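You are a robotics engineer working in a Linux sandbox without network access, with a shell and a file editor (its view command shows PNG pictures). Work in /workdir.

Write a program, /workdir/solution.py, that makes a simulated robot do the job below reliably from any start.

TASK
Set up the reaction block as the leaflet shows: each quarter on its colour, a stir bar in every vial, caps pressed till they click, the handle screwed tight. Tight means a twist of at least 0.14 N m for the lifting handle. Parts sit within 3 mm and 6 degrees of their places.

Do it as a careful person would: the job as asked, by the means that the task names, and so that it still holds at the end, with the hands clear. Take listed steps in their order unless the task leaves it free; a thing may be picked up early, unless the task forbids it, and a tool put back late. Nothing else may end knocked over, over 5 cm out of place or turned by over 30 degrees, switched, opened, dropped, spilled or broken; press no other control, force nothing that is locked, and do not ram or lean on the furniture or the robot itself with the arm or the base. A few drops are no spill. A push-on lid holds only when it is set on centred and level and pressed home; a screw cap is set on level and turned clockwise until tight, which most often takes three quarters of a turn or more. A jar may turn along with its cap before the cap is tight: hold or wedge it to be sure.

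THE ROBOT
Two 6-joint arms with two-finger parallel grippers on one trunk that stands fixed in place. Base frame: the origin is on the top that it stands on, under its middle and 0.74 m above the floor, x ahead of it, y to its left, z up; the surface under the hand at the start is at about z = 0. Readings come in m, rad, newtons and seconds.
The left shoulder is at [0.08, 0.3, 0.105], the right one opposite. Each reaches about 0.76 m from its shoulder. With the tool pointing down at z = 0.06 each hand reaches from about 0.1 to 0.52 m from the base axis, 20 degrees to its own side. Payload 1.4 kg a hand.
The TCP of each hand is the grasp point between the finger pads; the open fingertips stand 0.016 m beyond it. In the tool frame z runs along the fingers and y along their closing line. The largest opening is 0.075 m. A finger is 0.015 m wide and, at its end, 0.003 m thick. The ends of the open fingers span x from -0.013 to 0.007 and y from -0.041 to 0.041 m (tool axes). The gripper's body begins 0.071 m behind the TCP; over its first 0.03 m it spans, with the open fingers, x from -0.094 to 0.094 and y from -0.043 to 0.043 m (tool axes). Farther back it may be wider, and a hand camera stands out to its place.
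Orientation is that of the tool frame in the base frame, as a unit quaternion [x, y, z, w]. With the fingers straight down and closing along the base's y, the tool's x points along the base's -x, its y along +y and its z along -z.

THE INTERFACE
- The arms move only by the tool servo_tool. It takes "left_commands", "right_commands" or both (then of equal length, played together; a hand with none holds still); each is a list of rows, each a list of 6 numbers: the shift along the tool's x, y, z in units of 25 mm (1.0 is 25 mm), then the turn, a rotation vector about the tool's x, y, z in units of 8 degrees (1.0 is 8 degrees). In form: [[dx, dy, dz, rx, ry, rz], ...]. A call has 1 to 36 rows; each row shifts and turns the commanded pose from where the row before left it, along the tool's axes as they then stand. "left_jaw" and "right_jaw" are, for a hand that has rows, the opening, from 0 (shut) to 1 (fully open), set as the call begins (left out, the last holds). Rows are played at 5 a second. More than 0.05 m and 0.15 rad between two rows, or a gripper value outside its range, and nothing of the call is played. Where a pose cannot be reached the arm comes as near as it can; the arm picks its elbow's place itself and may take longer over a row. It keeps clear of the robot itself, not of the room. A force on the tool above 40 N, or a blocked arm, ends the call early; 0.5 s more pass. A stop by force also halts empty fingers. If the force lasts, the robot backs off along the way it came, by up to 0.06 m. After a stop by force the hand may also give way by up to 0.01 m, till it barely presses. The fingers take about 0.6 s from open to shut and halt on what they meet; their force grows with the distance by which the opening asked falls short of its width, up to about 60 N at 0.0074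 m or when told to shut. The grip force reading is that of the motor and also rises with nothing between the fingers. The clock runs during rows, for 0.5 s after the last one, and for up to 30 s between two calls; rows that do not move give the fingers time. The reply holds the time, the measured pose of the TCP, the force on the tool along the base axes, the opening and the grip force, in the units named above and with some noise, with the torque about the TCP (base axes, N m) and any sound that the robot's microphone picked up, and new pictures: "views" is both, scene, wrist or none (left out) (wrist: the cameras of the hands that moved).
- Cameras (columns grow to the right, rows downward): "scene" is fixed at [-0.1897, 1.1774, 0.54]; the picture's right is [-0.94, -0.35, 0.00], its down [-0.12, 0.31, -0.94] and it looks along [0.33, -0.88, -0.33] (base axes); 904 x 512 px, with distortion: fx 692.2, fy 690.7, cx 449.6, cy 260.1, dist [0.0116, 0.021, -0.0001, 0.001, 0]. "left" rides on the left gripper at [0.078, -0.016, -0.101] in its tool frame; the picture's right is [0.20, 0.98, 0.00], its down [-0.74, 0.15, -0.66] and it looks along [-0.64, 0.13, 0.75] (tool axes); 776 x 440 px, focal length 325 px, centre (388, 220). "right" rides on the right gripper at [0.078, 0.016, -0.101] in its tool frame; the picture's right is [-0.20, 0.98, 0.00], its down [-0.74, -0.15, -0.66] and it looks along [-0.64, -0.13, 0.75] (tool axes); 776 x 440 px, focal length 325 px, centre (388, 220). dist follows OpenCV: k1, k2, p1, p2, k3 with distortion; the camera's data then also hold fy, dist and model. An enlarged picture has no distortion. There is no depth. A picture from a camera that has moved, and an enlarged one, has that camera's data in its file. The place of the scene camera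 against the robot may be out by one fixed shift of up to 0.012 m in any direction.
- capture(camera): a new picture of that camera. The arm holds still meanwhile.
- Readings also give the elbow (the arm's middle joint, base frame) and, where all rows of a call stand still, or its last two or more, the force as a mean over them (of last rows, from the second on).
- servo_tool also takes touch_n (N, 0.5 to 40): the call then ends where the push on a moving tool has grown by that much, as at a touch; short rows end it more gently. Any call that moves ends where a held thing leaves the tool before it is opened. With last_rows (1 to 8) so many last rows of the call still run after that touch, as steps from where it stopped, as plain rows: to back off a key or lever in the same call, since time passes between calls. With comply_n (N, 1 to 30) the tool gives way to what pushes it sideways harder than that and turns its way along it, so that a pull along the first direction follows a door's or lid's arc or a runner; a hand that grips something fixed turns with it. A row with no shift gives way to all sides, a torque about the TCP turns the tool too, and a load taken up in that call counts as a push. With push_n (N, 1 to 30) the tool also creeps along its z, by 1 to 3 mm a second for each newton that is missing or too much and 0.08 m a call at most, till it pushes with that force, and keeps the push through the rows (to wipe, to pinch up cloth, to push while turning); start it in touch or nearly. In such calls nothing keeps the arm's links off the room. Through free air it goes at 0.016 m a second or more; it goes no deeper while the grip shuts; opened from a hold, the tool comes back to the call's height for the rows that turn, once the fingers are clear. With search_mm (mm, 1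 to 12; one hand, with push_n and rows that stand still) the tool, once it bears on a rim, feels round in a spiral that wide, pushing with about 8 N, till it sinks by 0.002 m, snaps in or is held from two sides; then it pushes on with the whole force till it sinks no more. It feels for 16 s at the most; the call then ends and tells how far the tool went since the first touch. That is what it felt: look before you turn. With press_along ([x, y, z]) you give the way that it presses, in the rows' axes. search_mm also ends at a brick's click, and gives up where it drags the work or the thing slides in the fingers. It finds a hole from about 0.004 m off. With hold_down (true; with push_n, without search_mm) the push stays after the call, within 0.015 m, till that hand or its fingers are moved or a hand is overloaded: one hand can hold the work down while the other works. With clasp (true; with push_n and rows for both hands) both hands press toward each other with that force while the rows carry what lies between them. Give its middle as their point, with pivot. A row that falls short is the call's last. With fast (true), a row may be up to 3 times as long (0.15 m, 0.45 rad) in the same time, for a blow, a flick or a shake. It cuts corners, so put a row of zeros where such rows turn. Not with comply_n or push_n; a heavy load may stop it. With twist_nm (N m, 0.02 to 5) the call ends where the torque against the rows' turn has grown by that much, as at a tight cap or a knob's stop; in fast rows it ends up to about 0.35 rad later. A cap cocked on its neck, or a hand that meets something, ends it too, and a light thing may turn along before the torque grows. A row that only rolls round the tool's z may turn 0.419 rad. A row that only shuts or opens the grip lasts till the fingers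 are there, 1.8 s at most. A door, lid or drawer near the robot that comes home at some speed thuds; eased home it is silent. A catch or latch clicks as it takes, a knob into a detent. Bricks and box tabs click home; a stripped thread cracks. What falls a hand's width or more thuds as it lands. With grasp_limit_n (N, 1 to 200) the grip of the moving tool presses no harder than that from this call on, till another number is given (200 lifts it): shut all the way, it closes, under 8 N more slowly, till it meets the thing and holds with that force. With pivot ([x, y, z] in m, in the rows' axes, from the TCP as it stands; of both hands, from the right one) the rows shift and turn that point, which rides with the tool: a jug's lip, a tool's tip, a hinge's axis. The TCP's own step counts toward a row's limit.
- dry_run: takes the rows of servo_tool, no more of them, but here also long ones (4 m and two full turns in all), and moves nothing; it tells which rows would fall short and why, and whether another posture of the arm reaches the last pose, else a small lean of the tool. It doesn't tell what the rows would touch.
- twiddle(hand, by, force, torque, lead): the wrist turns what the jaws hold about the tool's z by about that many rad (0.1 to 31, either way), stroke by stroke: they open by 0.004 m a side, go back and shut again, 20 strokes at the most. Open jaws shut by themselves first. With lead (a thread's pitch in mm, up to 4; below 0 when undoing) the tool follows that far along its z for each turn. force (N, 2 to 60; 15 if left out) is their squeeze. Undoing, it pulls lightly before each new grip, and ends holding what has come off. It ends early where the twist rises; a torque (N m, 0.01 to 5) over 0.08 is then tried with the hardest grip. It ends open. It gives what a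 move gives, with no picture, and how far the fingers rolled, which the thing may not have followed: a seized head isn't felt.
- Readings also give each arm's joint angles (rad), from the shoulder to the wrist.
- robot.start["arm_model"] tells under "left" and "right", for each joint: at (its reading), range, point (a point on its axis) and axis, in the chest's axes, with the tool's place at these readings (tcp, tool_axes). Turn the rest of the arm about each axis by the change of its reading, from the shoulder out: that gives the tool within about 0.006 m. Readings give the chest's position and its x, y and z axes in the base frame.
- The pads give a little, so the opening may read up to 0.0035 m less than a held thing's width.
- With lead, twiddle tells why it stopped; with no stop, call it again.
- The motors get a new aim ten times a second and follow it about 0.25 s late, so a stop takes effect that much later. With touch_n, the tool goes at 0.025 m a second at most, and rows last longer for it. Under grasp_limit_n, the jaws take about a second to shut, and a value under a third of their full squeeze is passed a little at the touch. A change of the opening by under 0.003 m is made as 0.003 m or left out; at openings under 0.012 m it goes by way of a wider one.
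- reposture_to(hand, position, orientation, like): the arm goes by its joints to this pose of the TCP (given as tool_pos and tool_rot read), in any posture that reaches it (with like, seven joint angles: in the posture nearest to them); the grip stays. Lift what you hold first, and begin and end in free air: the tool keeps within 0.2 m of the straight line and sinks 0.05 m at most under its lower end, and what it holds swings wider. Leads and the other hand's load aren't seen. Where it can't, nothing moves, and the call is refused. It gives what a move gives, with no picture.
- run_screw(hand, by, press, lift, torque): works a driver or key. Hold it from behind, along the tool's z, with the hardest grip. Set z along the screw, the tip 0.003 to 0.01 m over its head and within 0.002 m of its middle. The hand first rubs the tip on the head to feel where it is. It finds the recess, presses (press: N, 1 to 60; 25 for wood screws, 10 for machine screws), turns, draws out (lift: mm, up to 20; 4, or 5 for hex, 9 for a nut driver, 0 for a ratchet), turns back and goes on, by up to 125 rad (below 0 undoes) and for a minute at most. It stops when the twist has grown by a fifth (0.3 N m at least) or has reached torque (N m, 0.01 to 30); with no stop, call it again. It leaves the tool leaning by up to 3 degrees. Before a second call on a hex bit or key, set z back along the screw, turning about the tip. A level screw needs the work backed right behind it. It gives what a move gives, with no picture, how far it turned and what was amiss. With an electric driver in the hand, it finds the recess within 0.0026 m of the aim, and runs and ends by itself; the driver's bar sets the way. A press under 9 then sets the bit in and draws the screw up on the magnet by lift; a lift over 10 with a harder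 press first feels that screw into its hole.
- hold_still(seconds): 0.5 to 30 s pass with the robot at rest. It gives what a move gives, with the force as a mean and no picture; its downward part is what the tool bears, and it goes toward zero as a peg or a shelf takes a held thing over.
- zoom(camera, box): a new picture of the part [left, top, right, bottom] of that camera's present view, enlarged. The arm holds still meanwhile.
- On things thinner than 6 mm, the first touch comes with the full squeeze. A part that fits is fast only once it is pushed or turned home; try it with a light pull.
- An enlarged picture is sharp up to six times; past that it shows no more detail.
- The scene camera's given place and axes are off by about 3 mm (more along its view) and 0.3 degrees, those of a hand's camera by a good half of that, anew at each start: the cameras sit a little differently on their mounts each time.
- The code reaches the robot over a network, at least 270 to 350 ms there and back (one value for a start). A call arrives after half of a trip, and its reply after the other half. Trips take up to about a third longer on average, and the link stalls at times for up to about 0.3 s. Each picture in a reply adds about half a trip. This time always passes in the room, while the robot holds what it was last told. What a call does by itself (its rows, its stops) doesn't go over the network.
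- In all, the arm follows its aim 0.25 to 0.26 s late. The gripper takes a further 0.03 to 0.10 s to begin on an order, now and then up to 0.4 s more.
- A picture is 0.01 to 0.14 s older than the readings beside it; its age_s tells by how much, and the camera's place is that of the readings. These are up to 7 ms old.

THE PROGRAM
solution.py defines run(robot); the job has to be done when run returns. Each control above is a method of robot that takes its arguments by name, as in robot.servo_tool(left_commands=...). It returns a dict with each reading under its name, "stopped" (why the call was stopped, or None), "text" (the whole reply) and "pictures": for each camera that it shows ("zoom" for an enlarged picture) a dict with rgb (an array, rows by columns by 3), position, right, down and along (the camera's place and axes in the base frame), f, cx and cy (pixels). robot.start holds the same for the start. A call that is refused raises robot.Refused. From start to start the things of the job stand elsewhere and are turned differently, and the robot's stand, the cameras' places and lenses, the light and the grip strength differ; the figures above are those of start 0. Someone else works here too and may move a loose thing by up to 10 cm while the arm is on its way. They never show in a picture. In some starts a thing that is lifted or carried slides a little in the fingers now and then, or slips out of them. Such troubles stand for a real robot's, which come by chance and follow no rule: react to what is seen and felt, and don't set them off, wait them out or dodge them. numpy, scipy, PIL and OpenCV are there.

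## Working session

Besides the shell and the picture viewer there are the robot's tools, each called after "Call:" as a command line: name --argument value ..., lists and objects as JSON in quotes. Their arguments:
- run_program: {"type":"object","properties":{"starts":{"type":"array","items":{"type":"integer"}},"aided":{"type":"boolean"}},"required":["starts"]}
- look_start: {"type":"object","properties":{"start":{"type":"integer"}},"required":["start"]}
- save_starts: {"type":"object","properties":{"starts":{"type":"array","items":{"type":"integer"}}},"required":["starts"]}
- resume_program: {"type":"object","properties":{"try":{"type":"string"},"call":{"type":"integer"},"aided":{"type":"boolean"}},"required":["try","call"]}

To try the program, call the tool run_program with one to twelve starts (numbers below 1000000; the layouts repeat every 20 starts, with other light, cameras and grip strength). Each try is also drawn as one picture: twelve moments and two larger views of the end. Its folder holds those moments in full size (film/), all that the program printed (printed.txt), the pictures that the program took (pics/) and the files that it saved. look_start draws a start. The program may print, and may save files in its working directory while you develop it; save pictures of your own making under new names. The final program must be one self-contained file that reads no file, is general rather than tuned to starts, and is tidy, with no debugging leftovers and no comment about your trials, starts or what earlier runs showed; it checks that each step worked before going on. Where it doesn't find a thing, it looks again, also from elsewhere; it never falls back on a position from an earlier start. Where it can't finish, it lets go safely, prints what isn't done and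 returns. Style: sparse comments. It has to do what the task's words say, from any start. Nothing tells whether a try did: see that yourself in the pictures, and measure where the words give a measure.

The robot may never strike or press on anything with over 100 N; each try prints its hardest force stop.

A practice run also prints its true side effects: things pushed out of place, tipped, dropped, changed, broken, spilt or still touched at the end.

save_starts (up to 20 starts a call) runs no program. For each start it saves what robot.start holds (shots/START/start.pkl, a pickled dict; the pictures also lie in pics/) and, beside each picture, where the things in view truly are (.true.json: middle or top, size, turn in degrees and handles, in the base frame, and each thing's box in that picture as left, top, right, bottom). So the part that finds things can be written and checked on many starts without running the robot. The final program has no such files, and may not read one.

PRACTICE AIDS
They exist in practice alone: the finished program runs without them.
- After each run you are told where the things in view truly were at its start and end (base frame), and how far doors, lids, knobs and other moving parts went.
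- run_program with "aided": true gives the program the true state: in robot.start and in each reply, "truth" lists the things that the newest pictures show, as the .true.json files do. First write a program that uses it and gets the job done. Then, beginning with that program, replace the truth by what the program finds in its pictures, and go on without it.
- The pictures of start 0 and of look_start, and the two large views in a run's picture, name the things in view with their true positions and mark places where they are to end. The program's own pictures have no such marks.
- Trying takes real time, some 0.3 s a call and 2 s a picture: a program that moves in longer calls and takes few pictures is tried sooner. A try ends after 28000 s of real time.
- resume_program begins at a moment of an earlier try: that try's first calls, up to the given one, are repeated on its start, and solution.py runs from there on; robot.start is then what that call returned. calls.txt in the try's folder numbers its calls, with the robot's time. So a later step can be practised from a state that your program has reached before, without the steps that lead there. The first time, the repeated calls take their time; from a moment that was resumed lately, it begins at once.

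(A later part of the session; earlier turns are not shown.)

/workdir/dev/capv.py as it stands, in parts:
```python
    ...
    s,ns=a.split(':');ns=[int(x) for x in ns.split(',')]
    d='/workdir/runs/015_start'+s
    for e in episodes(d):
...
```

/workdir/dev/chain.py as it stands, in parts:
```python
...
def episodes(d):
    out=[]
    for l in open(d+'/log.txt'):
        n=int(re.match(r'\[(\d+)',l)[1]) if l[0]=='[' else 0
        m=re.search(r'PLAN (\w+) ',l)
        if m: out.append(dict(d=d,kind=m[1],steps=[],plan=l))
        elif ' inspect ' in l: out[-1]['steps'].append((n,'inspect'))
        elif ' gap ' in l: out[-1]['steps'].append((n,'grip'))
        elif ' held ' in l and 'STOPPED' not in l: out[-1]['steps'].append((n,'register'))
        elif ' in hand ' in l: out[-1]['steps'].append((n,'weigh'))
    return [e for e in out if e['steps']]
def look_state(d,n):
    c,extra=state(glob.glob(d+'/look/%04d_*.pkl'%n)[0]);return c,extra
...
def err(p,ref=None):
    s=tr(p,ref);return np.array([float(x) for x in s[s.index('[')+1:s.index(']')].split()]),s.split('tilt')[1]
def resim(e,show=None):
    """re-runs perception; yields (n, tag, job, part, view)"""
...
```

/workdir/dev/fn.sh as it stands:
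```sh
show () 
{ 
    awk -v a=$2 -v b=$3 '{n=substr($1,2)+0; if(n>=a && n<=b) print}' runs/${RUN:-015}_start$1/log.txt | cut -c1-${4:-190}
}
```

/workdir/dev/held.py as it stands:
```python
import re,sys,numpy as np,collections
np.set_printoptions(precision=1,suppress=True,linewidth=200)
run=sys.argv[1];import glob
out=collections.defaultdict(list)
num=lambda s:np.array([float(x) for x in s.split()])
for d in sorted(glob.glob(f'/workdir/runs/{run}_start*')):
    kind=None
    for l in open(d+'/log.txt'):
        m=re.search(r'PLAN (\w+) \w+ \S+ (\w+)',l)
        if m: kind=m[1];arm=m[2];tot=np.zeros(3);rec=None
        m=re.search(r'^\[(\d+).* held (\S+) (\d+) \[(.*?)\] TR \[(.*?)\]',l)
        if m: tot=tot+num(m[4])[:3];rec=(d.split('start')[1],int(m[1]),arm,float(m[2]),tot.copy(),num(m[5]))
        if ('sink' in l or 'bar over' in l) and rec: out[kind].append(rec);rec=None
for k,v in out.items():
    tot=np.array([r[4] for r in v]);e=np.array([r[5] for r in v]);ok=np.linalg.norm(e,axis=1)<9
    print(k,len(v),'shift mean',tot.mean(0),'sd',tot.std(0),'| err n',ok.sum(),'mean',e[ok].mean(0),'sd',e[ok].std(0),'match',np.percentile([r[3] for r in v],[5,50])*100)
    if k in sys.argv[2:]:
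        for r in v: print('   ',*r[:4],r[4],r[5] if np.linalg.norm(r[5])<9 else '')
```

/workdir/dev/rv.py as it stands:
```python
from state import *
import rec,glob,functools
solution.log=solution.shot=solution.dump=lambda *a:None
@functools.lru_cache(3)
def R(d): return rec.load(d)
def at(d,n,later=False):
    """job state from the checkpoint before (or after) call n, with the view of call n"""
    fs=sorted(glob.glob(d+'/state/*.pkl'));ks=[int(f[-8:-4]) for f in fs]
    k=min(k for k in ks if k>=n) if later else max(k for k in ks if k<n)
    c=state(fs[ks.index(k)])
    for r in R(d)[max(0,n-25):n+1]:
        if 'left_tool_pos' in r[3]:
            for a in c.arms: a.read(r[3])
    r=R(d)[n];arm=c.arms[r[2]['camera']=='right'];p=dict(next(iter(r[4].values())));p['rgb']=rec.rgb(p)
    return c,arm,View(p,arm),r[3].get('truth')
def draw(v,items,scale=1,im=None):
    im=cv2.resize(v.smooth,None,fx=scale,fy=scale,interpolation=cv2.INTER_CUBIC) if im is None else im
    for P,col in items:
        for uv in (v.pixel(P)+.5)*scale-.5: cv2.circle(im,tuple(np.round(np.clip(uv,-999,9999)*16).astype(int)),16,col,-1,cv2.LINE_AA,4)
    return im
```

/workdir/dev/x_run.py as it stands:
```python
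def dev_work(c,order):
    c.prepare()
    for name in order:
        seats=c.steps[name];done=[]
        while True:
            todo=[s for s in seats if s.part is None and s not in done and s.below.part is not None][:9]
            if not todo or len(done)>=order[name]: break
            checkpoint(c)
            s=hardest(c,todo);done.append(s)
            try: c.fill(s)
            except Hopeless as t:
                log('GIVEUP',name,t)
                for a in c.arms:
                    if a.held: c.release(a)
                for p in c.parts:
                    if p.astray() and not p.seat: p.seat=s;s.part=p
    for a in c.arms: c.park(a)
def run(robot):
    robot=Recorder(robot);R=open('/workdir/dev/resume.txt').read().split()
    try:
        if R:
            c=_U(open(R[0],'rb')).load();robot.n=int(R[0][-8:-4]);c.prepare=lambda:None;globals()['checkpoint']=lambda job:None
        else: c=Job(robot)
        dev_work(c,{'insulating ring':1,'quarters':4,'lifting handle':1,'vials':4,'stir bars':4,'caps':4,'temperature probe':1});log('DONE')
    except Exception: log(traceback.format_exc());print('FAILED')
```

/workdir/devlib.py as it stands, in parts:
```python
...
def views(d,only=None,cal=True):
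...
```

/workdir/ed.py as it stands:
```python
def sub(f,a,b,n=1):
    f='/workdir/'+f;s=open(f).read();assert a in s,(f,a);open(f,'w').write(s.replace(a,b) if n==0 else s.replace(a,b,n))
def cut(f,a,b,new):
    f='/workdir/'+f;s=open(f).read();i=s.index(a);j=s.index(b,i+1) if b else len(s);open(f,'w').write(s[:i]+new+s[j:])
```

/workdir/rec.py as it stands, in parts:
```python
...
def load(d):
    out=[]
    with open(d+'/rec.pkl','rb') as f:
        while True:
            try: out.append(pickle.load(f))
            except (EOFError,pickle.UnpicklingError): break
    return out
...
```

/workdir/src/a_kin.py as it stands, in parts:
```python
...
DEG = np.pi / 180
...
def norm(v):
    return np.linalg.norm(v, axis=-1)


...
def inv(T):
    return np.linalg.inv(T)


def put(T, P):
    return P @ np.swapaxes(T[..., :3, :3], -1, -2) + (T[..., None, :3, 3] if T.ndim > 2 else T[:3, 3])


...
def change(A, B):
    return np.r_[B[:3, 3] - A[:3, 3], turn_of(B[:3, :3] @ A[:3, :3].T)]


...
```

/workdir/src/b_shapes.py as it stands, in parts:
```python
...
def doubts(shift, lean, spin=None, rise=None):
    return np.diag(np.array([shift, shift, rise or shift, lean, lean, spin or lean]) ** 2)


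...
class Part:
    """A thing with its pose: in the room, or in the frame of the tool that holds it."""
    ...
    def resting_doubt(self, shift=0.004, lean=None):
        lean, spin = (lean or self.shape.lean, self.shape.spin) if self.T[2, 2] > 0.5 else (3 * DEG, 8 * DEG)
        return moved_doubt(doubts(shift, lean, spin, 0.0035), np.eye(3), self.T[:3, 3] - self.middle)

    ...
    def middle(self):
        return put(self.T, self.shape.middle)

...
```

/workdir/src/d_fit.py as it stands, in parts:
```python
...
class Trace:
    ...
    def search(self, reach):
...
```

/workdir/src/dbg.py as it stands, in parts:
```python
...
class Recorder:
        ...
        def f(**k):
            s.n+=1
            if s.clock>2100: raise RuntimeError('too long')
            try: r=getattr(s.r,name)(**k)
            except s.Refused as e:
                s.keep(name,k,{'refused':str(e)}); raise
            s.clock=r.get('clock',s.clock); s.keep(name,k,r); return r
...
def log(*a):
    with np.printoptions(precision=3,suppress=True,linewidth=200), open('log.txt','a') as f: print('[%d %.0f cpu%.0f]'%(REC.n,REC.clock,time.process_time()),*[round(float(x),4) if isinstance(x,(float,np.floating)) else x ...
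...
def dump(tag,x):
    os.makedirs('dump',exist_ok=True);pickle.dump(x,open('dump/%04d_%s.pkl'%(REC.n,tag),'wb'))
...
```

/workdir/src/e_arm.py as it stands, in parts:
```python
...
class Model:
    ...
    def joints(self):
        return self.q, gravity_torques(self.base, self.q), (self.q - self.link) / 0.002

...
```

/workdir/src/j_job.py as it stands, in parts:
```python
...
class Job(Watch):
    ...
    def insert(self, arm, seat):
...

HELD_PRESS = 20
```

View /workdir/view/m.png

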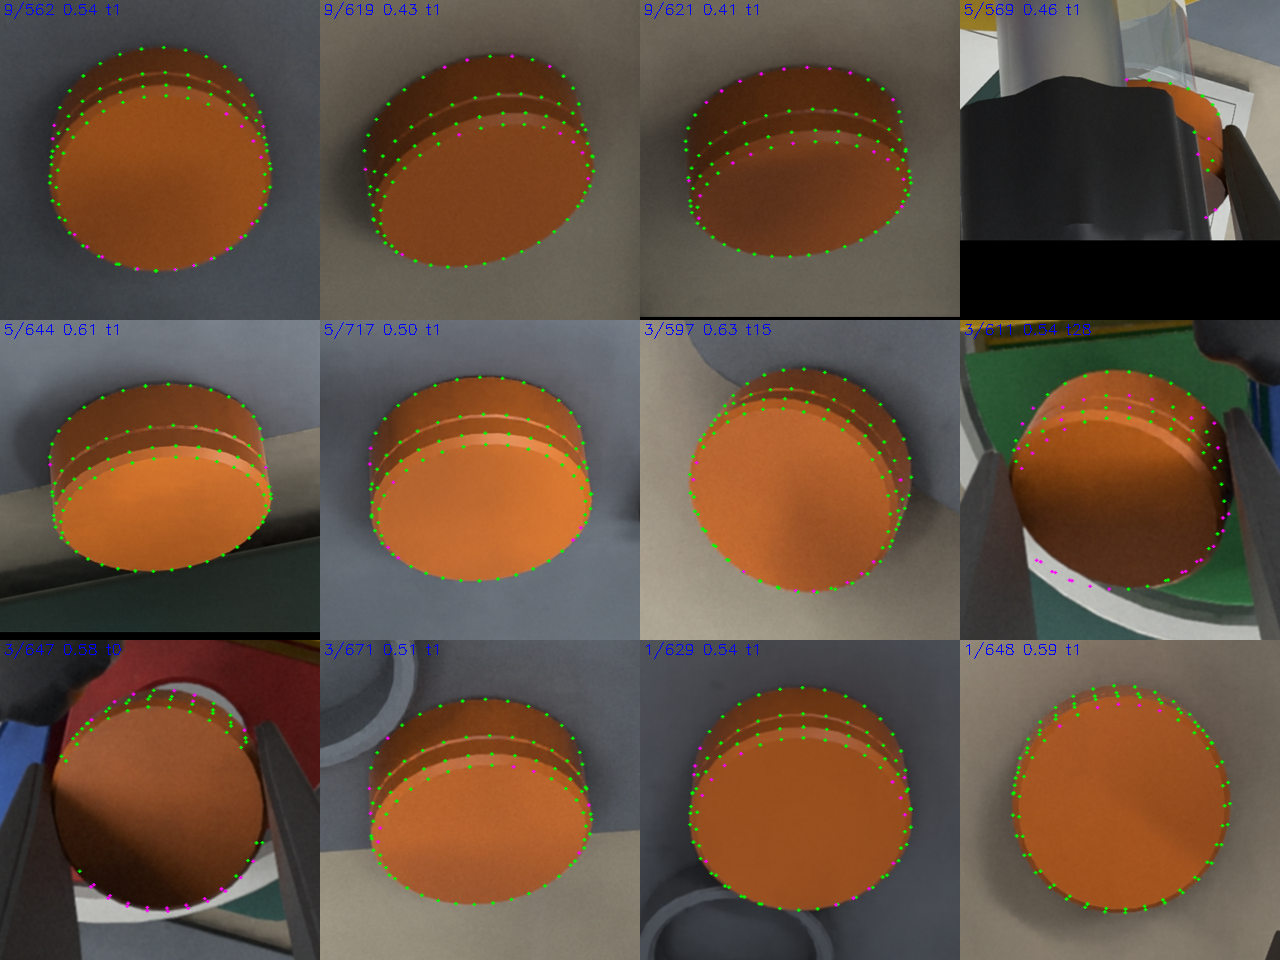

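```bash
cd /workdir; source dev/fn.sh; show 3 590 668 170
```

```text
[592 1328 cpu167] PLAN Cap orange 2.773 right [ 214.91  -338.98    10.417] tilt 22.5  [261.571  96.132 132.616]
[595 1336 cpu167] inspect Cap 0.8832 45 [ -1.949   0.563   4.57  -40.792 -26.116  -6.039] TR [55.2 63.2 -2.9] tilt 0/11
[597 1338 cpu168] inspect Cap 0.814 42 [  1.091  -0.381  -4.138 -13.263  -9.453  -0.047] TR [54.2 63.5  1.2] tilt 0/12
[599 1342 cpu168] at grasp [0.149 0.24  2.593] [0.149 0.24  2.593] [ 1.7  -2.    3.5   0.11 -0.09 -0.01]
[600 1344 cpu168] gap 0.0333 0.0338
[604 1357 cpu170] align 0.7696 611 cam [-6.643  2.086 -2.222 -3.119 -4.775  5.446]
[604 1357 cpu170] SLID? [np.float64(0.55), np.float64(0.65), np.float64(0.51), np.float64(0.62), np.float64(0.57), np.float64(0.63), np.float64(0.57), np.float64(0.65), n
[604 1357 cpu170] held 0.581 34 [-1.936  0.479  2.617 -1.448 -0.164 -0.743] TR [ 87.1 -40.2 -39.8] tilt 0/6
[607 1362 cpu171] align 0.7331 332 cam [ 1.941 -2.072 -0.348  0.282 -4.975 -1.724]
[607 1362 cpu171] SLID? [np.float64(0.45), np.float64(0.67), np.float64(0.43), np.float64(0.62), np.float64(0.52), np.float64(0.49), np.float64(0.56), np.float64(0.41), n
[607 1362 cpu171] held 0.665 31 [  -3.852   -1.356    4.027    8.47  -130.585    3.78 ] TR [53.1  0.6 -6.9] tilt 0/8
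[607 1362 cpu171] line up 0 [-0.052 -0.588 -6.94 ] [ 0.193 -7.348  0.445]
[607 1362 cpu171] TROUBLE the part slid in the fingers
[610 1366 cpu172] align 0.8328 347 cam [ 1.39   0.472 -0.506 -2.702  3.505 -2.108]
[610 1366 cpu172] SLID? [np.float64(0.6), np.float64(0.57), np.float64(0.71), np.float64(0.59), np.float64(0.55), np.float64(0.54), np.float64(0.61), np.float64(0.55), np
[610 1366 cpu172] held 0.5918 35 [ 0.077  0.145 -0.128 -0.091 -7.404  0.207] TR [ 53.4   0.4 -13.4] tilt 0/1
[610 1366 cpu172] line up 0 [ 0.359 -0.407 -0.446] [ 0.096 -0.826  0.317]
[611 1366 cpu172] align 0.8066 337 cam [ 0.085  0.27   0.024 -1.873  1.227  1.216]
[611 1366 cpu173] SLID? [np.float64(0.6), np.float64(0.58), np.float64(0.63), np.float64(0.62), np.float64(0.53), np.float64(0.55), np.float64(0.55), np.float64(0.57), np
[611 1366 cpu173] held 0.6278 36 [ 0.221 -0.032  0.216  2.518 26.206  2.045] TR [ 53.2   0.1 -13.3] tilt 0/0
[611 1366 cpu173] line up 1 [ 0.7   -0.126  1.491] [-0.127  0.58   0.413]
[614 1373 cpu173] sink 0.0 [0.45  0.886 2.297] [ 0.4   6.2   2.5  -0.05 -0.02 -0.05]
[614 1373 cpu173] lowered 0.0023
[615 1374 cpu173] press 4 [-0.926  0.655  1.264] [0.098 0.258 0.14 ] [ 0.6  -0.7   2.3  -0.01 -0.04  0.04] 0.0333
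[616 1375 cpu173] press 7 [-1.933  0.366  0.198] [-0.032  0.618  0.262] [-0.6   1.3   5.2  -0.06 -0.01  0.01] 0.0333
[617 1377 cpu173] press 10 [-1.221 -0.041 -0.276] [-0.026  0.361  0.048] [ 0.1   0.3  10.   -0.04  0.09  0.07] 0.0333
[618 1378 cpu173] press 13 [-0.446 -0.182 -1.909] [0.029 0.062 0.005] [ 0.7   2.1  13.   -0.02  0.12  0.03] 0.0333
[619 1380 cpu173] press 16 [-0.41  -0.194 -2.347] [ 0.141  0.039 -0.   ] [ 0.2   3.8  16.7  -0.02  0.13  0.01] 0.0333
[620 1381 cpu173] press 20 [ 0.013  0.137 -4.73 ] [ 0.423 -0.11  -0.169] [-0.3   2.   19.1   0.09  0.08  0.03] 0.0333
[624 1387 cpu173] align 0.7456 439 cam [-0.559  0.409 -0.008 -3.008 -2.382  0.431]
[624 1387 cpu173] verify [-1.482 -4.065  3.916] [ 5.77  49.614] [np.float64(0.15), np.float64(0.1), np.float64(0.09), np.float64(0.07), np.float64(0.17), np.float64(0.2)]
[627 1398 cpu174] align 0.7606 537 cam [ 0.779  0.641  5.612  6.826 -8.764  2.401]
[627 1398 cpu174] verify [-1.72  -2.459 -1.115] [ 6.167 50.08 ] [np.float64(0.25), np.float64(0.17), np.float64(0.09), np.float64(0.06), np.float64(0.15), np.float64(0.2)
[630 1402 cpu175] seek 0 None ([0.317, 0.095, 0.137], 0)
[632 1405 cpu178] seek 1 (array([0.28 , 0.082, 0.127]), np.float64(85.83960489574518), np.float64(0.69)) ([0.317, 0.095, 0.137], 0)
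[632 1405 cpu178] TROUBLE a part did not come to rest in its seat
[632 1405 cpu183] PLAN Cap orange inf left [279.965  82.033 127.323] tilt 52.5  [261.066  96.12  132.618]
[632 1405 cpu183] GIVEUP caps a part is out of reach
[632 1405 cpu184] PLAN Cap orange 2.4997 right [ 268.81  -272.992   10.237] tilt 22.5  [314.884  44.474 132.368]
[634 1418 cpu184] inspect Cap 0.8115 48 [ -0.792  -0.6     3.315 -14.762  20.846   0.399] TR [ 48.9 368.5 123.4] tilt 0/1
[636 1421 cpu185] inspect Cap 0.8955 43 [-0.441  0.263  0.08   5.103 -4.347 -0.048] TR [ 49.3 368.3 123.4] tilt 0/1
[638 1425 cpu185] at grasp [-0.879 -0.139 -0.683] [-0.879 -0.139 -0.683] [ 0.1   1.2   2.    0.02  0.02 -0.05]
[639 1426 cpu185] gap 0.0325 0.0338
[642 1434 cpu186] align 0.75 670 cam [0.492 0.722 0.018 5.188 0.417 6.021]
[642 1434 cpu186] held 0.6968 28 [-2.317  0.113  2.198 -1.808  1.547 -0.73 ] TR [-25.9  84.3 -59.1] tilt 0/7
[644 1437 cpu186] align 0.7201 304 cam [-0.83  -2.456 -0.241  2.114 -3.454 -3.924]
[644 1437 cpu186] held 0.7955 30 [ 0.057  0.061 -0.246  0.028 -4.229  0.018] TR [  2.6  54.8 -16.2] tilt 0/1
[644 1437 cpu186] line up 0 [-0.671 -1.807  2.387] [-0.173  0.822  0.33 ]
[647 1441 cpu187] align 0.693 295 cam [-0.075 -0.196  0.006  2.911 -4.698 -0.349]
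[647 1441 cpu187] SLID? [np.float64(0.74), np.float64(0.72), np.float64(0.56), np.float64(0.41), np.float64(0.52), np.float64(0.59), np.float64(0.57), np.float64(0.55), n
[647 1441 cpu187] held 0.638 29 [-0.358 -0.058  0.684 -0.662 -0.04  -0.25 ] TR [  3.1  53.4 -10. ] tilt 0/0
[647 1441 cpu187] line up 1 [-1.222 -0.411 -1.88 ] [ 0.115  0.42  -0.159]
[651 1447 cpu187] sink 0.0 [0.665 1.243 3.991] [ 3.7   1.8   3.3  -0.11 -0.02 -0.07]
[653 1451 cpu187] sink 0.0 [0.838 1.334 3.458] [ 3.9   1.7   4.3  -0.11 -0.03  0.  ]
[655 1455 cpu187] lowered 0.0038
[656 1456 cpu187] press 4 [0.931 0.239 3.225] [ 0.335 -0.27  -0.089] [-3.5  -1.8   0.2   0.02 -0.03 -0.04] 0.0325
[657 1457 cpu187] press 7 [ 1.572 -1.037  2.195] [-0.316 -0.285 -0.133] [ 2.    0.3   7.4  -0.1  -0.06  0.03] 0.0325
[658 1459 cpu187] press 10 [ 0.653 -1.466  1.577] [-0.541 -0.103 -0.08 ] [-0.5   0.   10.4  -0.11 -0.04  0.02] 0.0325
[659 1460 cpu187] press 13 [-1.463 -0.731 -0.795] [-0.441  0.403 -0.007] [-3.2  -2.6  11.3   0.01 -0.02  0.03] 0.0325
[660 1462 cpu187] press 16 [-1.463  0.04  -1.754] [-0.148  0.395  0.084] [ 0.    0.8  17.3  -0.15  0.04 -0.01] 0.0325
[661 1463 cpu187] press 20 [-2.223 -0.887 -4.088] [-0.445  0.633  0.   ] [ 0.5   0.2  18.2  -0.18 -0.01 -0.04] 0.0325
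[665 1469 cpu188] align 0.8337 379 cam [ -0.915   0.973   1.133 -11.083  -2.069   0.104]
[665 1469 cpu188] verify [-4.237  0.666  3.86 ] [  0.654 -19.776] [np.float64(1.0)] 43 ([0.317, 0.095, 0.137], 0)
[667 1472 cpu188] align 0.7826 447 cam [ 0.78   1.118 -0.397  0.564  0.481  2.786]
[667 1472 cpu188] verify [-4.026  0.382  5.139] [  1.069 -19.714] [np.float64(0.88)] 32 ([0.317, 0.095, 0.137], 0)
[667 1472 cpu188] TROUBLE a part did not come to rest in its seat
[667 1472 cpu190] PLAN Cap orange inf left [312.247  47.063 143.518] tilt 52.5  [314.747  44.064 132.368]
[667 1472 cpu190] GIVEUP caps a part is out of reach
[667 1472 cpu191] PLAN Cap orange 1.2412 right [ 433.851 -194.772    9.275] tilt 22.5  [263.869  43.047 132.621]
```

```bash
cd /workdir/dev; cat > capt.py <<'E'
from chain import *
Part.expected=None
import time
kind=sys.argv[1];E=[];S=[]
for s in sys.argv[2:]:
    d='/workdir/runs/015_start'+s
    for e in episodes(d):
        if e['kind']!=kind: continue
        last=None;first=None;ms=[]
        try:
            for n,tag,c,p,v in resim(e):
                if tag=='inspect': ms.append(max(p.fits,key=lambda f:f[0])[3])
                if tag=='moved': ms.append(-1)
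                if tag=='register':
                    if first is None: first=inv(p.holder.used.T) if p.expected is None else e.get('g0')
                    x,t=err(p,e['seat'].below.part)
                    last=(n,x,t,p.match,p.points,change(p.expected,p.local))
                    if len(e.setdefault('regs',[]))<4: e['regs'].append(last)
        except Exception as ex:
            import traceback;print(traceback.format_exc()[-600:])
        if e.get('regs'):
            n,x,t,m,pts,sh=e['regs'][-1]
            print(s,n,np.round(ms,2)*100,'shift',sh[:3]*1e3,np.degrees(sh[3:]),'m%.2f'%m,pts,t,x if norm(x)<12 else '',flush=True)
            S.append(sh)
            if norm(x)<9: E.append(x)
print(np.mean(E,0),np.std(E,0),len(E));S=np.array(S);print(S[:,:3].mean(0)*1e3,S[:,:3].std(0)*1e3)
E
timeout 570 python3 capt.py Cap 0 1 2 3 4 5 6 7 8 9 10 11
```

```text
0 485 [85.] shift [-0.8 -0.2  0.7] [ 0.1  0.  -0. ] m0.82 56  0/1 [-1.2  0.3  0.4]
0 512 [85. 80.] shift [0.4 0.  0.3] [-0.1  0.3  0. ] m0.57 14  0/1 [-1.  -0.6  0.6]
0 539 [86. 85.] shift [ 0.2  0.1 -0.5] [-0.2  0.2 -0.1] m0.66 56  1/0 [-0.2  0.2  0.5]
0 573 [91. 89.] shift [-0.7 -0.5  3.3] [-0.1 -0.5 -0.1] m0.69 63  1/1 [ 0.9 -1.2  4.1]
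1 539 [85. 86.] shift [ 0.6 -0.2 -0.3] [-0.1 -0.  -0. ] m0.74 66  1/1 [-0.2 -0.6  1.1]
1 571 [87.] shift [-0.6 -0.5  0. ] [ 0.1 -1.5 -0.1] m0.84 43  2/8 [-2.   1.1  1.3]
1 658 [88. 87.] shift [-0.1 -0.2 -0.5] [0.  0.5 0. ] m0.74 63  0/1 [-0.4  0.6  0.4]
2 484 [85. 78.] shift [-0.6  0.1  0.1] [-0. -0. -0.] m0.67 71  0/1 [ 0.  -0.4  0.8]
2 509 [82. 80.] shift [-0.4  0.1 -0.2] [-0.1 -0.   0. ] m0.83 44  0/1 
2 542 [81. 82.] shift [-1.1  0.1 -1.3] [-0.1 -0.   0.1] m0.86 53  0/0 
2 570 [83.] shift [ 0.  -0.  -0.3] [ 0.  0. -0.] m0.74 61  0/1 
3 579 [84. 83.] shift [0.4 0.8 0.5] [0.4 0.1 0.1] m0.74 71  4/2 [0.1 0.1 1.2]
3 611 [90. 89.] shift [-0.7 -0.5 -0. ] [-0.3  0.4  0. ] m0.54 65  0/28 
3 647 [78. 91.] shift [-0.9  0.3 -0.4] [-0.  -0.1 -0. ] m0.58 56  0/0 
3 682 [84. 86.] shift [-1.1  0.3 -0.1] [ 0.1 -0.  -0. ] m0.84 51  0/1 
4 501 [85. 79.] shift [ 0.5  0.2 -0.4] [ 0.3 -0.2  0.1] m0.75 65  2/2 [ 0.5 -1.1  1.2]
4 543 [89. 93.] shift [0.7 0.2 0.6] [-0.   0.3 -0. ] m0.85 62  0/6 
4 580 [93. 86.] shift [0.9 0.1 0.4] [0.  0.1 0. ] m0.75 63  0/0 
4 607 [83. 77.] shift [-1.4  0.2 -0.3] [ 0.1 -0.  -0. ] m0.85 53  0/1 
5 569 [83. 86.] shift [0.2 0.2 0.3] [-0.  -0.1  0. ] m0.46 14  0/1 
5 598 [86.] shift [-0.4  0.6 -1.7] [ 0.4  0.5 -0.3] m0.69 54  0/2 
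5 631 [87. 91.] shift [-1.3  0.2 -1. ] [-0.4  0.4 -0.1] m0.81 68  0/1 
5 657 [87. 90.] shift [-1.4  0.3 -0.2] [-0.1 -0.   0.1] m0.81 55  14/13 [-1.4 -0.4  0.3]
5 727 [85.] shift [-0.6  0.3 -0.2] [-0. -0.  0.] m0.81 50  0/1 [-1.2 -0.6  0.5]
6 534 [85. 83.] shift [ 0.9  0.  -0.8] [0.5 0.2 0.1] m0.70 68  5/3 [-0.3 -0.5  1.3]
6 560 [85. 88.] shift [-0.7 -0.1 -0. ] [-0.   0.1  0. ] m0.81 54  0/1 [-1.8  0.   0.9]
6 593 [86. 89.] shift [-0.2  0.1 -0.4] [0.  0.2 0. ] m0.64 51  0/1 
6 620 [81. 84.] shift [-0.   0.1 -0.1] [ 0.   0.1 -0. ] m0.84 59  0/1 
7 464 [83. 80.] shift [0.8 0.2 1.2] [-0.  0.  0.] m0.00 0  0/0 [-1.8 -1.1  0.8]
7 515 [82. 87.] shift [0.3 0.2 0.1] [0.2 0.7 0.1] m0.73 67  0/1 
7 539 [81. 78.] shift [-0.6  0.4 -1.3] [-0.1 -0.2  0.1] m0.90 53  0/0 
7 584 [88. 84.] shift [-0.4  0.3 -0.7] [-0.  -0.1  0. ] m0.79 52  0/0 
8 477 [81. 72.] shift [-1.1 -1.   0.3] [ 0.1 -0.4  0. ] m0.58 50  14/12 [-0.4 -1.   2.3]
8 520 [87. 85.] shift [ 0.8 -1.1 -0.2] [-0. -0. -0.] m0.65 77  0/6 
8 578 [91.] shift [ 0.6 -0.6 -0.1] [-0.   0.2  0. ] m0.85 51  0/0 
8 607 [81. 78.] shift [-0.4  0.3 -1. ] [ 0.  -0.1 -0. ] m0.78 57  0/1 
9 519 [87.] shift [1.2 0.3 0.9] [ 0.2 -0.2  0.1] m0.82 69  5/6 [ 0.7 -1.3  0.7]
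9 544 [74. 77.] shift [ 0.8  0.1 -0.7] [ 0.1 -0.2  0.1] m0.85 55  0/2 
9 601 [87.] shift [-0.3  0.3  0.2] [-0.  -0.2  0. ] m0.85 57  0/1 
9 632 [80. 79.] shift [-0.9 -0.  -0.6] [-0.  -0.1  0. ] m0.76 51  0/1 
10 500 [83. 80.] shift [ 0.  -0.2 -0.4] [-0.1 -0.2 -0. ] m0.66 58  2/3 [-0.  -0.6  0.9]
10 525 [81. 81.] shift [-1.1 -0.2 -0. ] [ 0.  -0.1 -0. ] m0.80 43  0/0 
10 548 [86. 85.] shift [ 0.2 -0.3  1.9] [ 0.  0. -0.] m0.94 55  0/1 
10 590 [86. 84.] shift [-0.   0.4 -0.6] [-0.1  0.   0.1] m0.77 58  0/1 
11 556 [86. 82.] shift [-0.1 -0.1  0.3] [ 0.3 -0.7  0.1] m0.69 65  5/5 [ 0.7 -1.   0.6]
11 586 [87. 88.] shift [ 0.7 -0.  -0.8] [-0.   0.2 -0. ] m0.90 48  0/0 
11 632 [86.] shift [-0.1 -0.  -0.7] [ 0.1  0.  -0. ] m0.83 62  0/1 
11 661 [86. 80.] shift [ 0.2 -0.1 -0.6] [ 0.1  0.1 -0. ] m0.84 50  0/0 
[-0.5 -0.4  1. ] [0.9 0.6 0.9] 19
[-0.2  0.  -0.1] [0.7 0.4 0.8]
```

```bash
cd /workdir/dev; cat > insp.py <<'E'
from chain import *
Part.expected=None
for kind in sys.argv[1].split(','):
  E=[];M=[];bad=[]
  for s in sys.argv[2:]:
    d='/workdir/runs/015_start'+s
    for e in episodes(d):
        if e['kind']!=kind: continue
        xs=[]
        try:
            for n,tag,c,p,v in resim(e):
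                if tag=='inspect':
                    m=max(p.fits,key=lambda f:f[0])[3];M.append(m)
                    if m<0.6: bad.append((s,n,round(m,2)))
                if tag=='moved': bad.append((s,n,'moved'))
                if tag=='register':
                    xs.append((n,err(p,e['seat'].below.part)[0]))
                    if len(xs)>2: break
        except Exception as ex:
            import traceback;print(traceback.format_exc()[-300:])
        if xs and norm(xs[-1][1])<12:
            E.append(xs[-1][1])
            if norm(xs[-1][1][:2])>2.5: bad.append((s,*xs[-1]))
  print(kind,len(E),np.mean(E,0),np.std(E,0),np.percentile(M,[2,10,50])*100,bad,flush=True)
E
(timeout 570 python3 insp.py Bar,Quarter,Probe 0 1 2 3 4 5 6 7 8 9 10 11 > /tmp/a.txt 2>&1 &); timeout 570 python3 insp.py Vial,Ring,Handle 0 1 2 3 4 5 6 7 8 9 10 11; sleep 20; cat /tmp/a.txt
```

```text
Vial 47 [-0.  -0.2 -0.1] [0.8 1.1 0.6] [53.4 59.  69.1] [('2', 334, np.float64(0.54)), ('3', 312, np.float64(0.58)), ('3', 320, np.float64(0.59)), ('3', 396, np.float64(0.57)), ('4', 268, np.float64(0.59)), ('5', 395, np.float64(0.6)), ('6', 306, np.float64(0.58)), ('6', 321, array([-0.2, -2.5, -0.7])), ('8', 247, np.float64(0.6)), ('8', 258, array([-0.3, -2.8, -0.3])), ('8', 273, np.float64(0.59)), ('8', 304, np.float64(0.52)), ('9', 320, np.float64(0.58)), ('9', 322, np.float64(0.47)), ('9', 348, np.float64(0.55)), ('9', 350, np.float64(0.55)), ('11', 320, np.float64(0.53)), ('11', 387, array([1.9, 2.9, 0.8]))]
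Ring 12 [ 1.  -0.2 -0.3] [0.6 0.8 0.4] [95.5 96.4 97.5] []
Handle 2 [-1.7  0.7  1.1] [0.5 0.4 1.1] [72.9 74.  77.5] [('1', 196, 'moved')]
Bar 46 [-0.6 -0.2  1.6] [1.5 1.8 1.7] [47.6 58.3 64.7] [('0', 386, np.float64(0.56)), ('0', 431, np.float64(0.6)), ('0', 453, np.float64(0.47)), ('1', 509, array([-3.1,  1.8,  1.1])), ('2', 403, np.float64(0.59)), ('2', 440, np.float64(0.58)), ('2', 451, array([-2.3, -1.5,  2.9])), ('3', 529, 'moved'), ('4', 377, 'moved'), ('4', 384, np.float64(0.55)), ('4', 427, array([-0.4, -4.7,  0.7])), ('4', 439, np.float64(0.53)), ('5', 438, np.float64(0.47)), ('5', 476, array([-6.1,  1.1,  2.1])), ('5', 491, np.float64(0.54)), ('6', 455, array([-2.8,  1.6,  1.7])), ('6', 490, np.float64(0.56)), ('6', 504, array([-2.6, -0.5,  1.9])), ('7', 380, np.float64(0.57)), ('7', 392, array([-2.5,  2.8,  0.7])), ('7', 403, np.float64(0.59)), ('7', 416, array([ 0.1, -3.8,  1.6])), ('7', 429, np.float64(0.48)), ('7', 441, array([ 3.9,  2.9, -3.6])), ('8', 376, array([-0.4,  2.8,  6. ])), ('9', 410, array([ 0. , -3.5,  1.1])), ('9', 422, np.float64(0.6)), ('9', 460, array([-0.5, -5. ,  0.5])), ('9', 485, array([ 3.8,  4.3, -3.7])), ('11', 514, np.float64(0.52))]
Quarter 47 [0.2 0.1 0.3] [0.9 1.1 0.5] [61.2 71.7 85.8] [('4', 112, np.float64(0.57)), ('6', 192, 'moved'), ('9', 83, 'moved')]
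```

```bash
cd /workdir/dev; python3 held.py 015 Bar | grep -A60 ^Bar | awk '{$4="";print}' | cut -c1-100 | head -52 | awk '{printf "%s ; ", $0} NR%2==0{print ""}' | sed 's/\[0. 0. 0.\]//g'; source fn.sh; cd ..; show 3 525 532 150; show 4 372 386 150; show 6 188 194 150; show 9 80 85 150
```

```text
Bar 48 shift   sd  | err n 48 mean [-0.5 0.1 2.1] sd [0.9 1.5 1.6] match [0. 0.] ; 0 399 left   [-0. -0.4 4.1] ; 
0 421 right   [-0. -0.6 2.8] ; 0 444 right   [-0.8 0.4 3.1] ; 
0 464 right   [-1.4 0. 0.6] ; 1 457 left   [0.2 0.8 3.9] ; 
1 485 right   [-0.5 -2. -1.4] ; 1 509 left   [-2.1 0.8 0.2] ; 
10 403 left   [-0. 1.1 2.1] ; 10 425 left   [-2. 0.9 0.8] ; 
10 449 left   [-1.3 -0.4 2.6] ; 10 475 right   [-0.6 -0.1 2. ] ; 
11 423 left   [ 0.5 -0. 3.7] ; 11 459 left   [-0.4 1.2 3.4] ; 
11 493 right   [ 0.2 -1.2 2.1] ; 11 505 right   [-0.4 -0.6 2.2] ; 
11 527 right   [-1.1 0.3 3. ] ; 2 371 left   [-0.1 0.8 4.3] ; 
2 394 left   [-0.2 0.1 4.1] ; 2 428 right   [ 0.3 -0.1 2.5] ; 
2 451 right   [-1.6 -0.9 2.9] ; 3 436 left   [-0.3 -0.1 2.2] ; 
3 461 right   [0.6 0.7 1.6] ; 3 487 right   [ 0. -1.4 1.6] ; 
3 550 right   [1.1 1. 4.2] ; 4 398 left   [-0. 0. 5.] ; 
4 430 right   [-1.6 3.3 -0.1] ; 4 450 right   [1.9 3. 0. ] ; 
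4 474 right   [-1.4 -0.7 3.2] ; 5 455 left   [ 0.3 -0.1 3.1] ; 
5 476 right   [-1.1 0.8 1.6] ; 5 501 right   [-0.5 1.1 2.1] ; 
5 529 right   [-1.1 -0.6 1.5] ; 6 432 left   [-0.4 2. 1.3] ; 
6 455 left   [-0.8 -0.3 3. ] ; 6 478 right   [-0.8 -0.5 -0.2] ; 
6 504 right   [-2.9 -0.8 2.1] ; 7 369 left   [-0.8 0.5 3.6] ; 
7 392 left   [-2.1 2.3 3.8] ; 7 417 right   [ 0.1 -4. 2.2] ; 
7 441 right   [ 0.9 0.7 -0.8] ; 8 376 left   [-0.4 2.5 4.8] ; 
8 401 left   [-1.6 -0.5 1.9] ; 8 428 right   [-0.2 -2.4 -0.5] ; 
8 447 right   [-0.1 1.6 3.1] ; 9 410 left   [-0. -2.6 1.8] ; 
9 433 left   [-1. 0.1 0.4] ; 9 460 right   [-0.5 -3.9 -1.6] ; 
9 485 right   [ 0.3 1.1 -0.1] ; Cap 56 shift  [-0.1 -0. -0.4] sd [1.5 0.5 1.6] | err n 24 mean [-0.3 0.5 1. ] sd [0.8 1.5 1.5] match ; 
Probe 13 shift  [ 0.2 0. -1.2] sd [1.4 0.5 1.4] | err n 13 mean [-1. 0.1 -0.2] sd [1.1 1.1 0.9] matc ; [527 1206 cpu155] PLAN Bar label 1.3837 right [231.706 -83.425  16.348] tilt 30.0  [315.162  43.803 148.667]
[529 1216 cpu155] inspect Bar 0.0722 13 [-12.42    5.979   2.793   0.496  -0.067 -20.521] TR [16.7 -1.6 -1.1] tilt 0/0
[532 1219 cpu156] seek 0 (array([ 0.235, -0.076,  0.016]), np.float64(0.42628637191373037), np.float64(0.69)) ([0.236, -0.079, 0.018], 0)
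[532 1219 cpu156] TROUBLE a part was not where it had been
[532 1219 cpu156] PLAN Bar label 1.5387 right [235.005 -76.027  16.19 ] tilt 30.0  [315.162  43.803 148.667]
[375 873 cpu90] align 0.7964 376 cam [0.667 0.347 0.044 0.17  2.074 2.427]
[375 873 cpu90] verify [-0.085 -0.413  0.242] [  0.384 -29.989] [np.float64(0.98)] 103 ([0.325, -0.005, 0.108], 0)
[375 873 cpu92] PLAN Bar label 1.3897 left [ 284.042 -132.19    18.221] tilt 37.5  [375.874  50.586 146.546]
[377 877 cpu92] inspect Bar 0.0 0 [0. 0. 0. 0. 0. 0.] TR [ 1.  -2.8 -0.2] tilt 0/0
[380 881 cpu92] seek 0 None ([0.285, -0.135, 0.018], 0)
[382 884 cpu93] seek 1 (array([ 0.285, -0.135,  0.014]), np.float64(0.3284013880584587), np.float64(0.8)) ([0.285, -0.135, 0.018], 0)
[382 884 cpu93] TROUBLE a part was not where it had been
[382 884 cpu93] PLAN Bar label 1.3909 left [ 284.962 -134.828   14.06 ] tilt 37.5  [375.874  50.586 146.546]
[384 888 cpu93] inspect Bar 0.551 30 [-2.015  0.147 -0.553 -4.543 -0.23   6.211] TR [ 2.1 -0.3  4.5] tilt 0/0
[386 890 cpu93] inspect Bar 0.6857 32 [  0.856   1.92    3.8     3.748   0.064 -55.715] TR [ 1.2 -2.2  0.7] tilt 0/0
[188 371 cpu46] align 0.8699 206 cam [ 0.063 -0.928  0.09  -2.535 -1.86  -2.125]
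[188 371 cpu46] verify [0.521 0.236 0.109] [0.467 0.315] [np.float64(1.02)] 66 ([0.364, 0.115, 0.089], 0)
[188 371 cpu46] PLAN Quarter blue 1.7611 left [291.541 336.273  20.82 ] tilt 15.0  [315.634  48.917  69.297]
[190 375 cpu46] inspect Quarter 0.8115 77 [-1.152 -0.318  0.282  2.146  8.252  5.644] TR [-10.7   4.4   2. ] tilt 0/1
[192 377 cpu46] inspect Quarter 0.0 87 [ 0.018  0.019 -0.025  0.109 -0.319 -0.095] TR [73.3  6.4  2. ] tilt 0/1
[81 199 cpu31] align 0.8324 200 cam [ 0.328 -0.726  0.432 -1.518 -1.508 -1.609]
[81 199 cpu31] verify [-0.23   0.018  0.561] [   0.001 -130.062] [np.float64(1.02)] 86 ([0.349, 0.12, 0.08], 0)
[81 199 cpu31] PLAN Quarter red 0.9432 left [463.293 293.945  19.538] tilt 15.0  [380.681  86.207  69.318]
[83 204 cpu32] inspect Quarter 0.0305 99 [  1.301  -0.387  -0.922  11.231 -66.126 -24.638] TR [-45.5  50.    4.4] tilt 0/3
```

```bash
cd /workdir/dev; diff <(sed -n '/def inspect/,/return view/p' ../old/src_015/j_job.py) <(sed -n '/def inspect/,/return view/p' ../src/j_job.py); cat > insp2.py <<'E'
from chain import *
Part.expected=None
kind=sys.argv[1]
for a in sys.argv[2:]:
    s,n0=a.split(':');n0=int(n0)
    d='/workdir/runs/015_start'+s
    for e in episodes(d):
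        if e['kind']!=kind or not any(n==n0 for n,_ in e['steps']): continue
        q0=None
        for n,tag,c,p,v in resim(e):
            if tag=='inspect':
                q0=v.joints[0] if q0 is None else q0
                print(s,n,tag,err(p)[0],'z',p.middle[2]*1e3,'m',max(p.fits,key=lambda f:f[0])[3],'dq %.2f'%norm(v.joints[0]-q0),'drift',v.arm.drift*1e3,'eye',(v.eye-p.middle)*1e3,'f',v.f)
            if tag=='register': print('   reg',err(p,e['seat'].below.part)[0]);break
E
python3 insp2.py Bar 5:476 7:441 9:485 9:460 4:427 7:416
```

```text
4,8c4,19
<         others = [p for p in self.near(part.middle, 0.12) if p is not part]
<         part.T = shifted(before, best_shift([*earlier, view], [part], others, 0.014)[0])
<         part.doubt = part.resting_doubt()
<         adjust([*earlier, view], [part], others, 0.003, (0.0006, 0.12 * DEG))
<         log('inspect', type(part.shape).__name__, *agreement(view.traces), change(before, part.T) * 1e3, tr(part))
---
>         views, others, fits = [*earlier, view], [p for p in self.near(part.middle, 0.12) if p is not part], []
>         loose = np.array([0.0006, 0.12 * DEG]) * (1 + 1.5 * norm(views[0].joints[0] - arm.q))
>         for T, lean, bonus in postures(part):
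>             for v in views:
>                 v.place(v.expected)
>             part.T = part.expected = T
>             part.doubt = part.resting_doubt(0.01, lean)
>             part.T = shifted(T, best_shift(views[:1], [part], others, 0.014, np.eye(3)[:2], 29)[0])
>             if earlier:
>                 view.nudge(np.r_[-best_shift([view], [part], others, 0.01, view.cam[:3, :2].T)[0], 0, 0, 0])
>             adjust(views, [part], others, 0.003, loose)
>             fits.append((closeness(views) * bonus, part.T, view.cam, agreement(view.traces)[0]))
>         _, part.T, cam, match = max(fits, key=lambda fit: fit[0])
>         part.expected, part.fits = None, fits
>         view.place(cam)
>         log('inspect', type(part.shape).__name__, match, change(before, part.T) * 1e3, tr(part))
10c21
<         if agreement(view.traces)[0] < 0.42:
---
>         if match < 0.42:
5 464 inspect [-18.   -6.8   5.5] z 12.49611552890362 m 0.6285714285714286 dq 0.00 drift [ 0.1 -0.3 -0.3  0.5 -0.1  0. ] eye [-147.   -11.2   96.9] f 1418.8
5 466 inspect [-17.6  -6.6   4. ] z 14.046299453442002 m 0.8333333333333334 dq 0.41 drift [ 0.   2.4  2.7 -3.4  1.4  0.8] eye [-178.1   15.1   60.1] f 1627.2
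   reg [-6.1  1.1  2.1]
7 429 inspect [6.3 7.5 0.4] z 17.551920846867077 m 0.4754041633403114 dq 0.00 drift [-0.1  0.1  0.3 -0.3  0.1 -0. ] eye [-110.3   74.4  133.7] f 1558.9
7 431 inspect [ 8.3  7.4 -1. ] z 18.97151529524903 m 0.7156697039380936 dq 0.36 drift [ 0.1  3.  -1.4 -2.8  0.5 -0.9] eye [-136.    27.5   92.1] f 1627.2
   reg [ 4.9  2.6 -3.1]
9 473 inspect [ 4.2  2.5 -4.4] z 22.42088402942588 m 0.6577421300342525 dq 0.00 drift [-0.1  0.1  0.4 -0.5  0.2 -0.1] eye [-107.    69.3  129.9] f 1556.5
9 475 inspect [ 5.1  3.9 -3.3] z 21.34300336861902 m 0.6857142857142857 dq 0.37 drift [-0.1  3.  -3.3 -1.8  0.1 -1.8] eye [-139.9   26.6   94.7] f 1627.2
   reg [ 5.7  2.9 -3.5]
9 443 inspect [-2.2  5.1  4.9] z 13.126534689895525 m 0.6319490366320655 dq 0.00 drift [ 0.  -0.2 -0.2  0.3 -0.   0. ] eye [-152.9    3.9  107. ] f 1476.9
9 445 inspect [-1.4  5.4  3.5] z 14.54203167261537 m 0.8390671205587376 dq 0.39 drift [ 1.   2.3  2.1 -2.9  0.3  1. ] eye [-163.6   22.4   56.5] f 1627.2
   reg [-0.7 -6.3  1.8]
4 413 inspect [-9.5 -3.4  3.5] z 14.529574671530796 m 0.6285714285714286 dq 0.00 drift [ 0.1 -0.3 -0.3  0.5 -0.1  0.1] eye [-151.1  -15.5   98.9] f 1459.8
4 415 inspect [-8.5 -3.3  1.6] z 16.399912773428447 m 0.8205772293973884 dq 0.41 drift [-0.9  2.3  3.1 -4.   1.9  0.1] eye [-176.8    9.5   60.5] f 1627.2
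   reg [-3.6 -4.5  1. ]
7 403 inspect [ 4.8 10.   4.5] z 13.534762578929652 m 0.5904347335829071 dq 0.00 drift [ 0.1 -0.  -0.1  0.1 -0.1  0. ] eye [-135.6   30.4  127.4] f 1618.9
7 405 inspect [4.5 9.4 4.2] z 13.814750764575905 m 0.8 dq 0.37 drift [-2.3 -2.1  1.6  0.6  1.1 -1. ] eye [-150.3   39.8   74.2] f 1627.2
   reg [ 0.8 -4.2  2.1]
```

```bash
cd /workdir; python3 - <<'E'
import sys; sys.path.insert(0,'/workdir')
from ed import *
sub('src/j_job.py',"loose = np.array([0.0006, 0.12 * DEG]) * (1 + 1.5 * norm(views[0].joints[0] - arm.q))","loose = np.array([0.0006, 0.12 * DEG]) * (PA + PB * norm(views[0].joints[0] - arm.q) ** PC)")
sub('src/b_shapes.py',"doubts(shift, lean, spin, 0.0035)","doubts(shift, lean, spin, PR if shift > 0.005 else 0.0035)")
sub('src/j_job.py',"HELD_PRESS = 20","HELD_PRESS = 20\nPA, PB, PC, PR = 1, 1.5, 1, 0.0035")
E
./build.sh src/dbg.py dev/x_run.py; cd dev; cat > insp3.py <<'E'
from chain import *
import copy
Part.expected=None
kind=sys.argv[1]
sets=[(1,1.5,1,.0035),(.3,1,1,.0035),(.3,1,2,.0035),(.15,1,2,.0035),(.3,1,2,.006),(.15,1,2,.006),(.5,1,2,.006)]
out=[]
for s in sys.argv[2:]:
    d='/workdir/runs/015_start'+s
    for e in episodes(d):
        if e['kind']!=kind: continue
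        regs=[n for n,t in e['steps'] if t=='register']
        if len(regs)<2: continue
        # true middle in the tool frame, from the old run
        L=[l for l in open(d+'/log.txt') if l.startswith('[%d '%regs[1]) and ' held ' in l][0]
        x=np.array([float(t) for t in re.search(r'TR \[(.*?)\]',L)[1].split()])*1e-3
        if norm(x)>.009: continue
        o,_=look_state(d,regs[1]);oa=[a for a in o.arms if a.held][0]
        true=put(inv(oa.tool),oa.held.middle+x);old=put(inv(oa.tool),oa.held.middle)
        e['steps']=e['steps'][:e['steps'].index((regs[0],'register'))+1];row=[true-old]
        for P in sets:
            solution.PA,solution.PB,solution.PC,solution.PR=P
            res=np.zeros(3)*np.nan
            for n,tag,c,p,v in resim(e):
                if tag=='register': res=true-put(p.local,p.shape.middle)
            row.append(res)
        out.append(row);print(s,regs[0],*[np.round(r[[0,2]]*1e3,1) for r in row],flush=True)
pickle.dump(out,open('/tmp/i3_%s.pkl'%sys.argv[2],'wb'))
E
(timeout 570 python3 insp3.py Bar 0 1 2 3 4 5 > /tmp/a.txt 2>&1 &); timeout 570 python3 insp3.py Bar 6 7 8 9 10 11 > /tmp/b.txt; sleep 15; python3 - <<'E'
import pickle,numpy as np
np.set_printoptions(precision=2,suppress=True)
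A=np.array(pickle.load(open('/tmp/i3_0.pkl','rb'))+pickle.load(open('/tmp/i3_6.pkl','rb')))*1e3
for k in range(A.shape[1]): print(k,np.nanmean(A[:,k],0),np.nanstd(A[:,k],0),np.nanmax(abs(A[:,k]),0),np.isnan(A[:,k,0]).sum())
E
```

```text
2398 solution.py
0 [ 0.67  0.17 -2.11] [1.5  0.64 1.55] [3.8  1.57 4.85] 0
1 [ 0.96  0.17 -1.62] [1.62 0.64 2.84] [ 5.58  1.57 11.8 ] 0
2 [ 0.82  0.17 -1.31] [1.12 0.64 1.49] [3.58 1.57 4.21] 0
3 [ 0.71  0.17 -1.07] [1.11 0.64 1.64] [3.63 1.57 5.45] 0
4 [ 0.52  0.17 -0.65] [1.29 0.64 2.04] [3.58 1.57 6.02] 0
5 [ 0.69  0.17 -0.99] [1.2  0.64 1.81] [3.63 1.57 5.68] 0
6 [ 0.39  0.17 -0.4 ] [1.45 0.64 2.38] [3.58 1.57 6.46] 0
7 [ 0.75  0.17 -1.16] [1.21 0.64 1.7 ] [3.59 1.57 4.44] 0
```

```bash
cd /workdir; python3 - <<'E'
import sys; sys.path.insert(0,'/workdir')
from ed import *
sub('src/j_job.py',"(PA + PB * norm(views[0].joints[0] - arm.q) ** PC)","(0.3 + norm(views[0].joints[0] - arm.q))")
sub('src/b_shapes.py',"PR if shift > 0.005 else 0.0035","0.0035")
sub('src/j_job.py',"\nPA, PB, PC, PR = 1, 1.5, 1, 0.0035","")
E
./build.sh src/dbg.py dev/x_run.py; cd dev; sed -i 's/if m<0.6/if m<0.52/; s/norm(xs\[-1\]\[1\]\[:2\])>2.5/norm(xs[-1][1][:2])>3/' insp.py; (timeout 570 python3 insp.py Bar,Quarter,Probe 0 1 2 3 4 5 6 7 8 9 10 11 > /tmp/a.txt 2>&1 &); timeout 570 python3 insp.py Vial,Cap 0 1 2 3 4 5 6 7 8 9 10 11; sleep 30; cat /tmp/a.txt; cat find1.py
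```

```text
2397 solution.py
Vial 47 [-0.  -0.2 -0.1] [0.8 1.1 0.6] [53.4 58.8 68.8] [('9', 322, np.float64(0.45)), ('11', 320, np.float64(0.51)), ('11', 387, array([1.9, 2.9, 0.8]))]
Cap 19 [-0.5 -0.4  1. ] [0.9 0.6 0.9] [77.5 79.1 85. ] []
Bar 47 [-0.5 -0.   1.2] [0.9 1.3 1.5] [47.1 57.1 64.8] [('0', 453, np.float64(0.47)), ('3', 529, 'moved'), ('4', 377, 'moved'), ('5', 438, np.float64(0.47)), ('7', 392, array([-2.5,  2.9,  0.7])), ('7', 416, array([ 0. , -3.2,  1.3])), ('7', 429, np.float64(0.47)), ('9', 410, array([ 0. , -3.4,  0.8])), ('9', 475, np.float64(0.45)), ('11', 514, np.float64(0.52))]
Quarter 47 [0.2 0.  0.3] [0.9 1.1 0.5] [61.9 71.1 85.5] [('6', 192, 'moved'), ('9', 83, 'moved')]
Probe 12 [-0.7  0.1 -0.7] [1.4 1.1 1.1] [55.1 68.1 77.5] [('8', 634, array([-3. , -1.6,  2.1]))]
from data import *
import time
KINDS=[('ring',Ring()),*[(c+' q',Quarter(c)) for c in QUADRANT],('handle',Handle()),('cap',Cap()),('probe',Probe()),('glass',Vial()),('bar',Bar())]
for s in (map(int,sys.argv[1:]) if sys.argv[1:] else range(20)):
    c,truth,G=data(s)
    t0=time.time();lf=find_leaflet(c.views,c.stirrer)
    out='%2d '%s;known=[c.stirrer]
    c.parts.append(lf);keep=[]
    places=grid(np.arange(.1,.64,.004),np.arange(-.58,.66,.004),[.003]);places=places[c.distance(places[:,None]+EZ*.01,floor=-1)>.005]
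    for nm,sh in KINDS:
        g=detect(sh,c.views,known,places);T=[t for t in truth if nm in t['name'] and 'board' not in t['name']]
        out+='|%s '%nm[:3];hit=set()
        for p in g[:sh.count+1]:
            d=[radius(p.middle-t['p']) for t in T]+[9];k=int(np.argmin(d))
            ok=d[k]<.022 and k not in hit and (T[k]['tilt']>45)==(p.T[2,2]<.5)
            if ok: hit.add(k)
            out+=('%.0f/%.0f ' if ok else '(%.0f/%.0f) ')%(100*p.score,100*p.match)
        if len(hit)<len(T): out+='MISS '
        if len(T)<sh.count: out+='?%d '%(sh.count-len(T))
        known+=g[:sh.count];keep+=[(nm,p.T) for p in g[:sh.count]]
    pickle.dump((lf.T,keep),open(rundir(s)+'/found.pkl','wb'))
    print(out,'t%.0f'%(time.time()-t0),flush=True)
```

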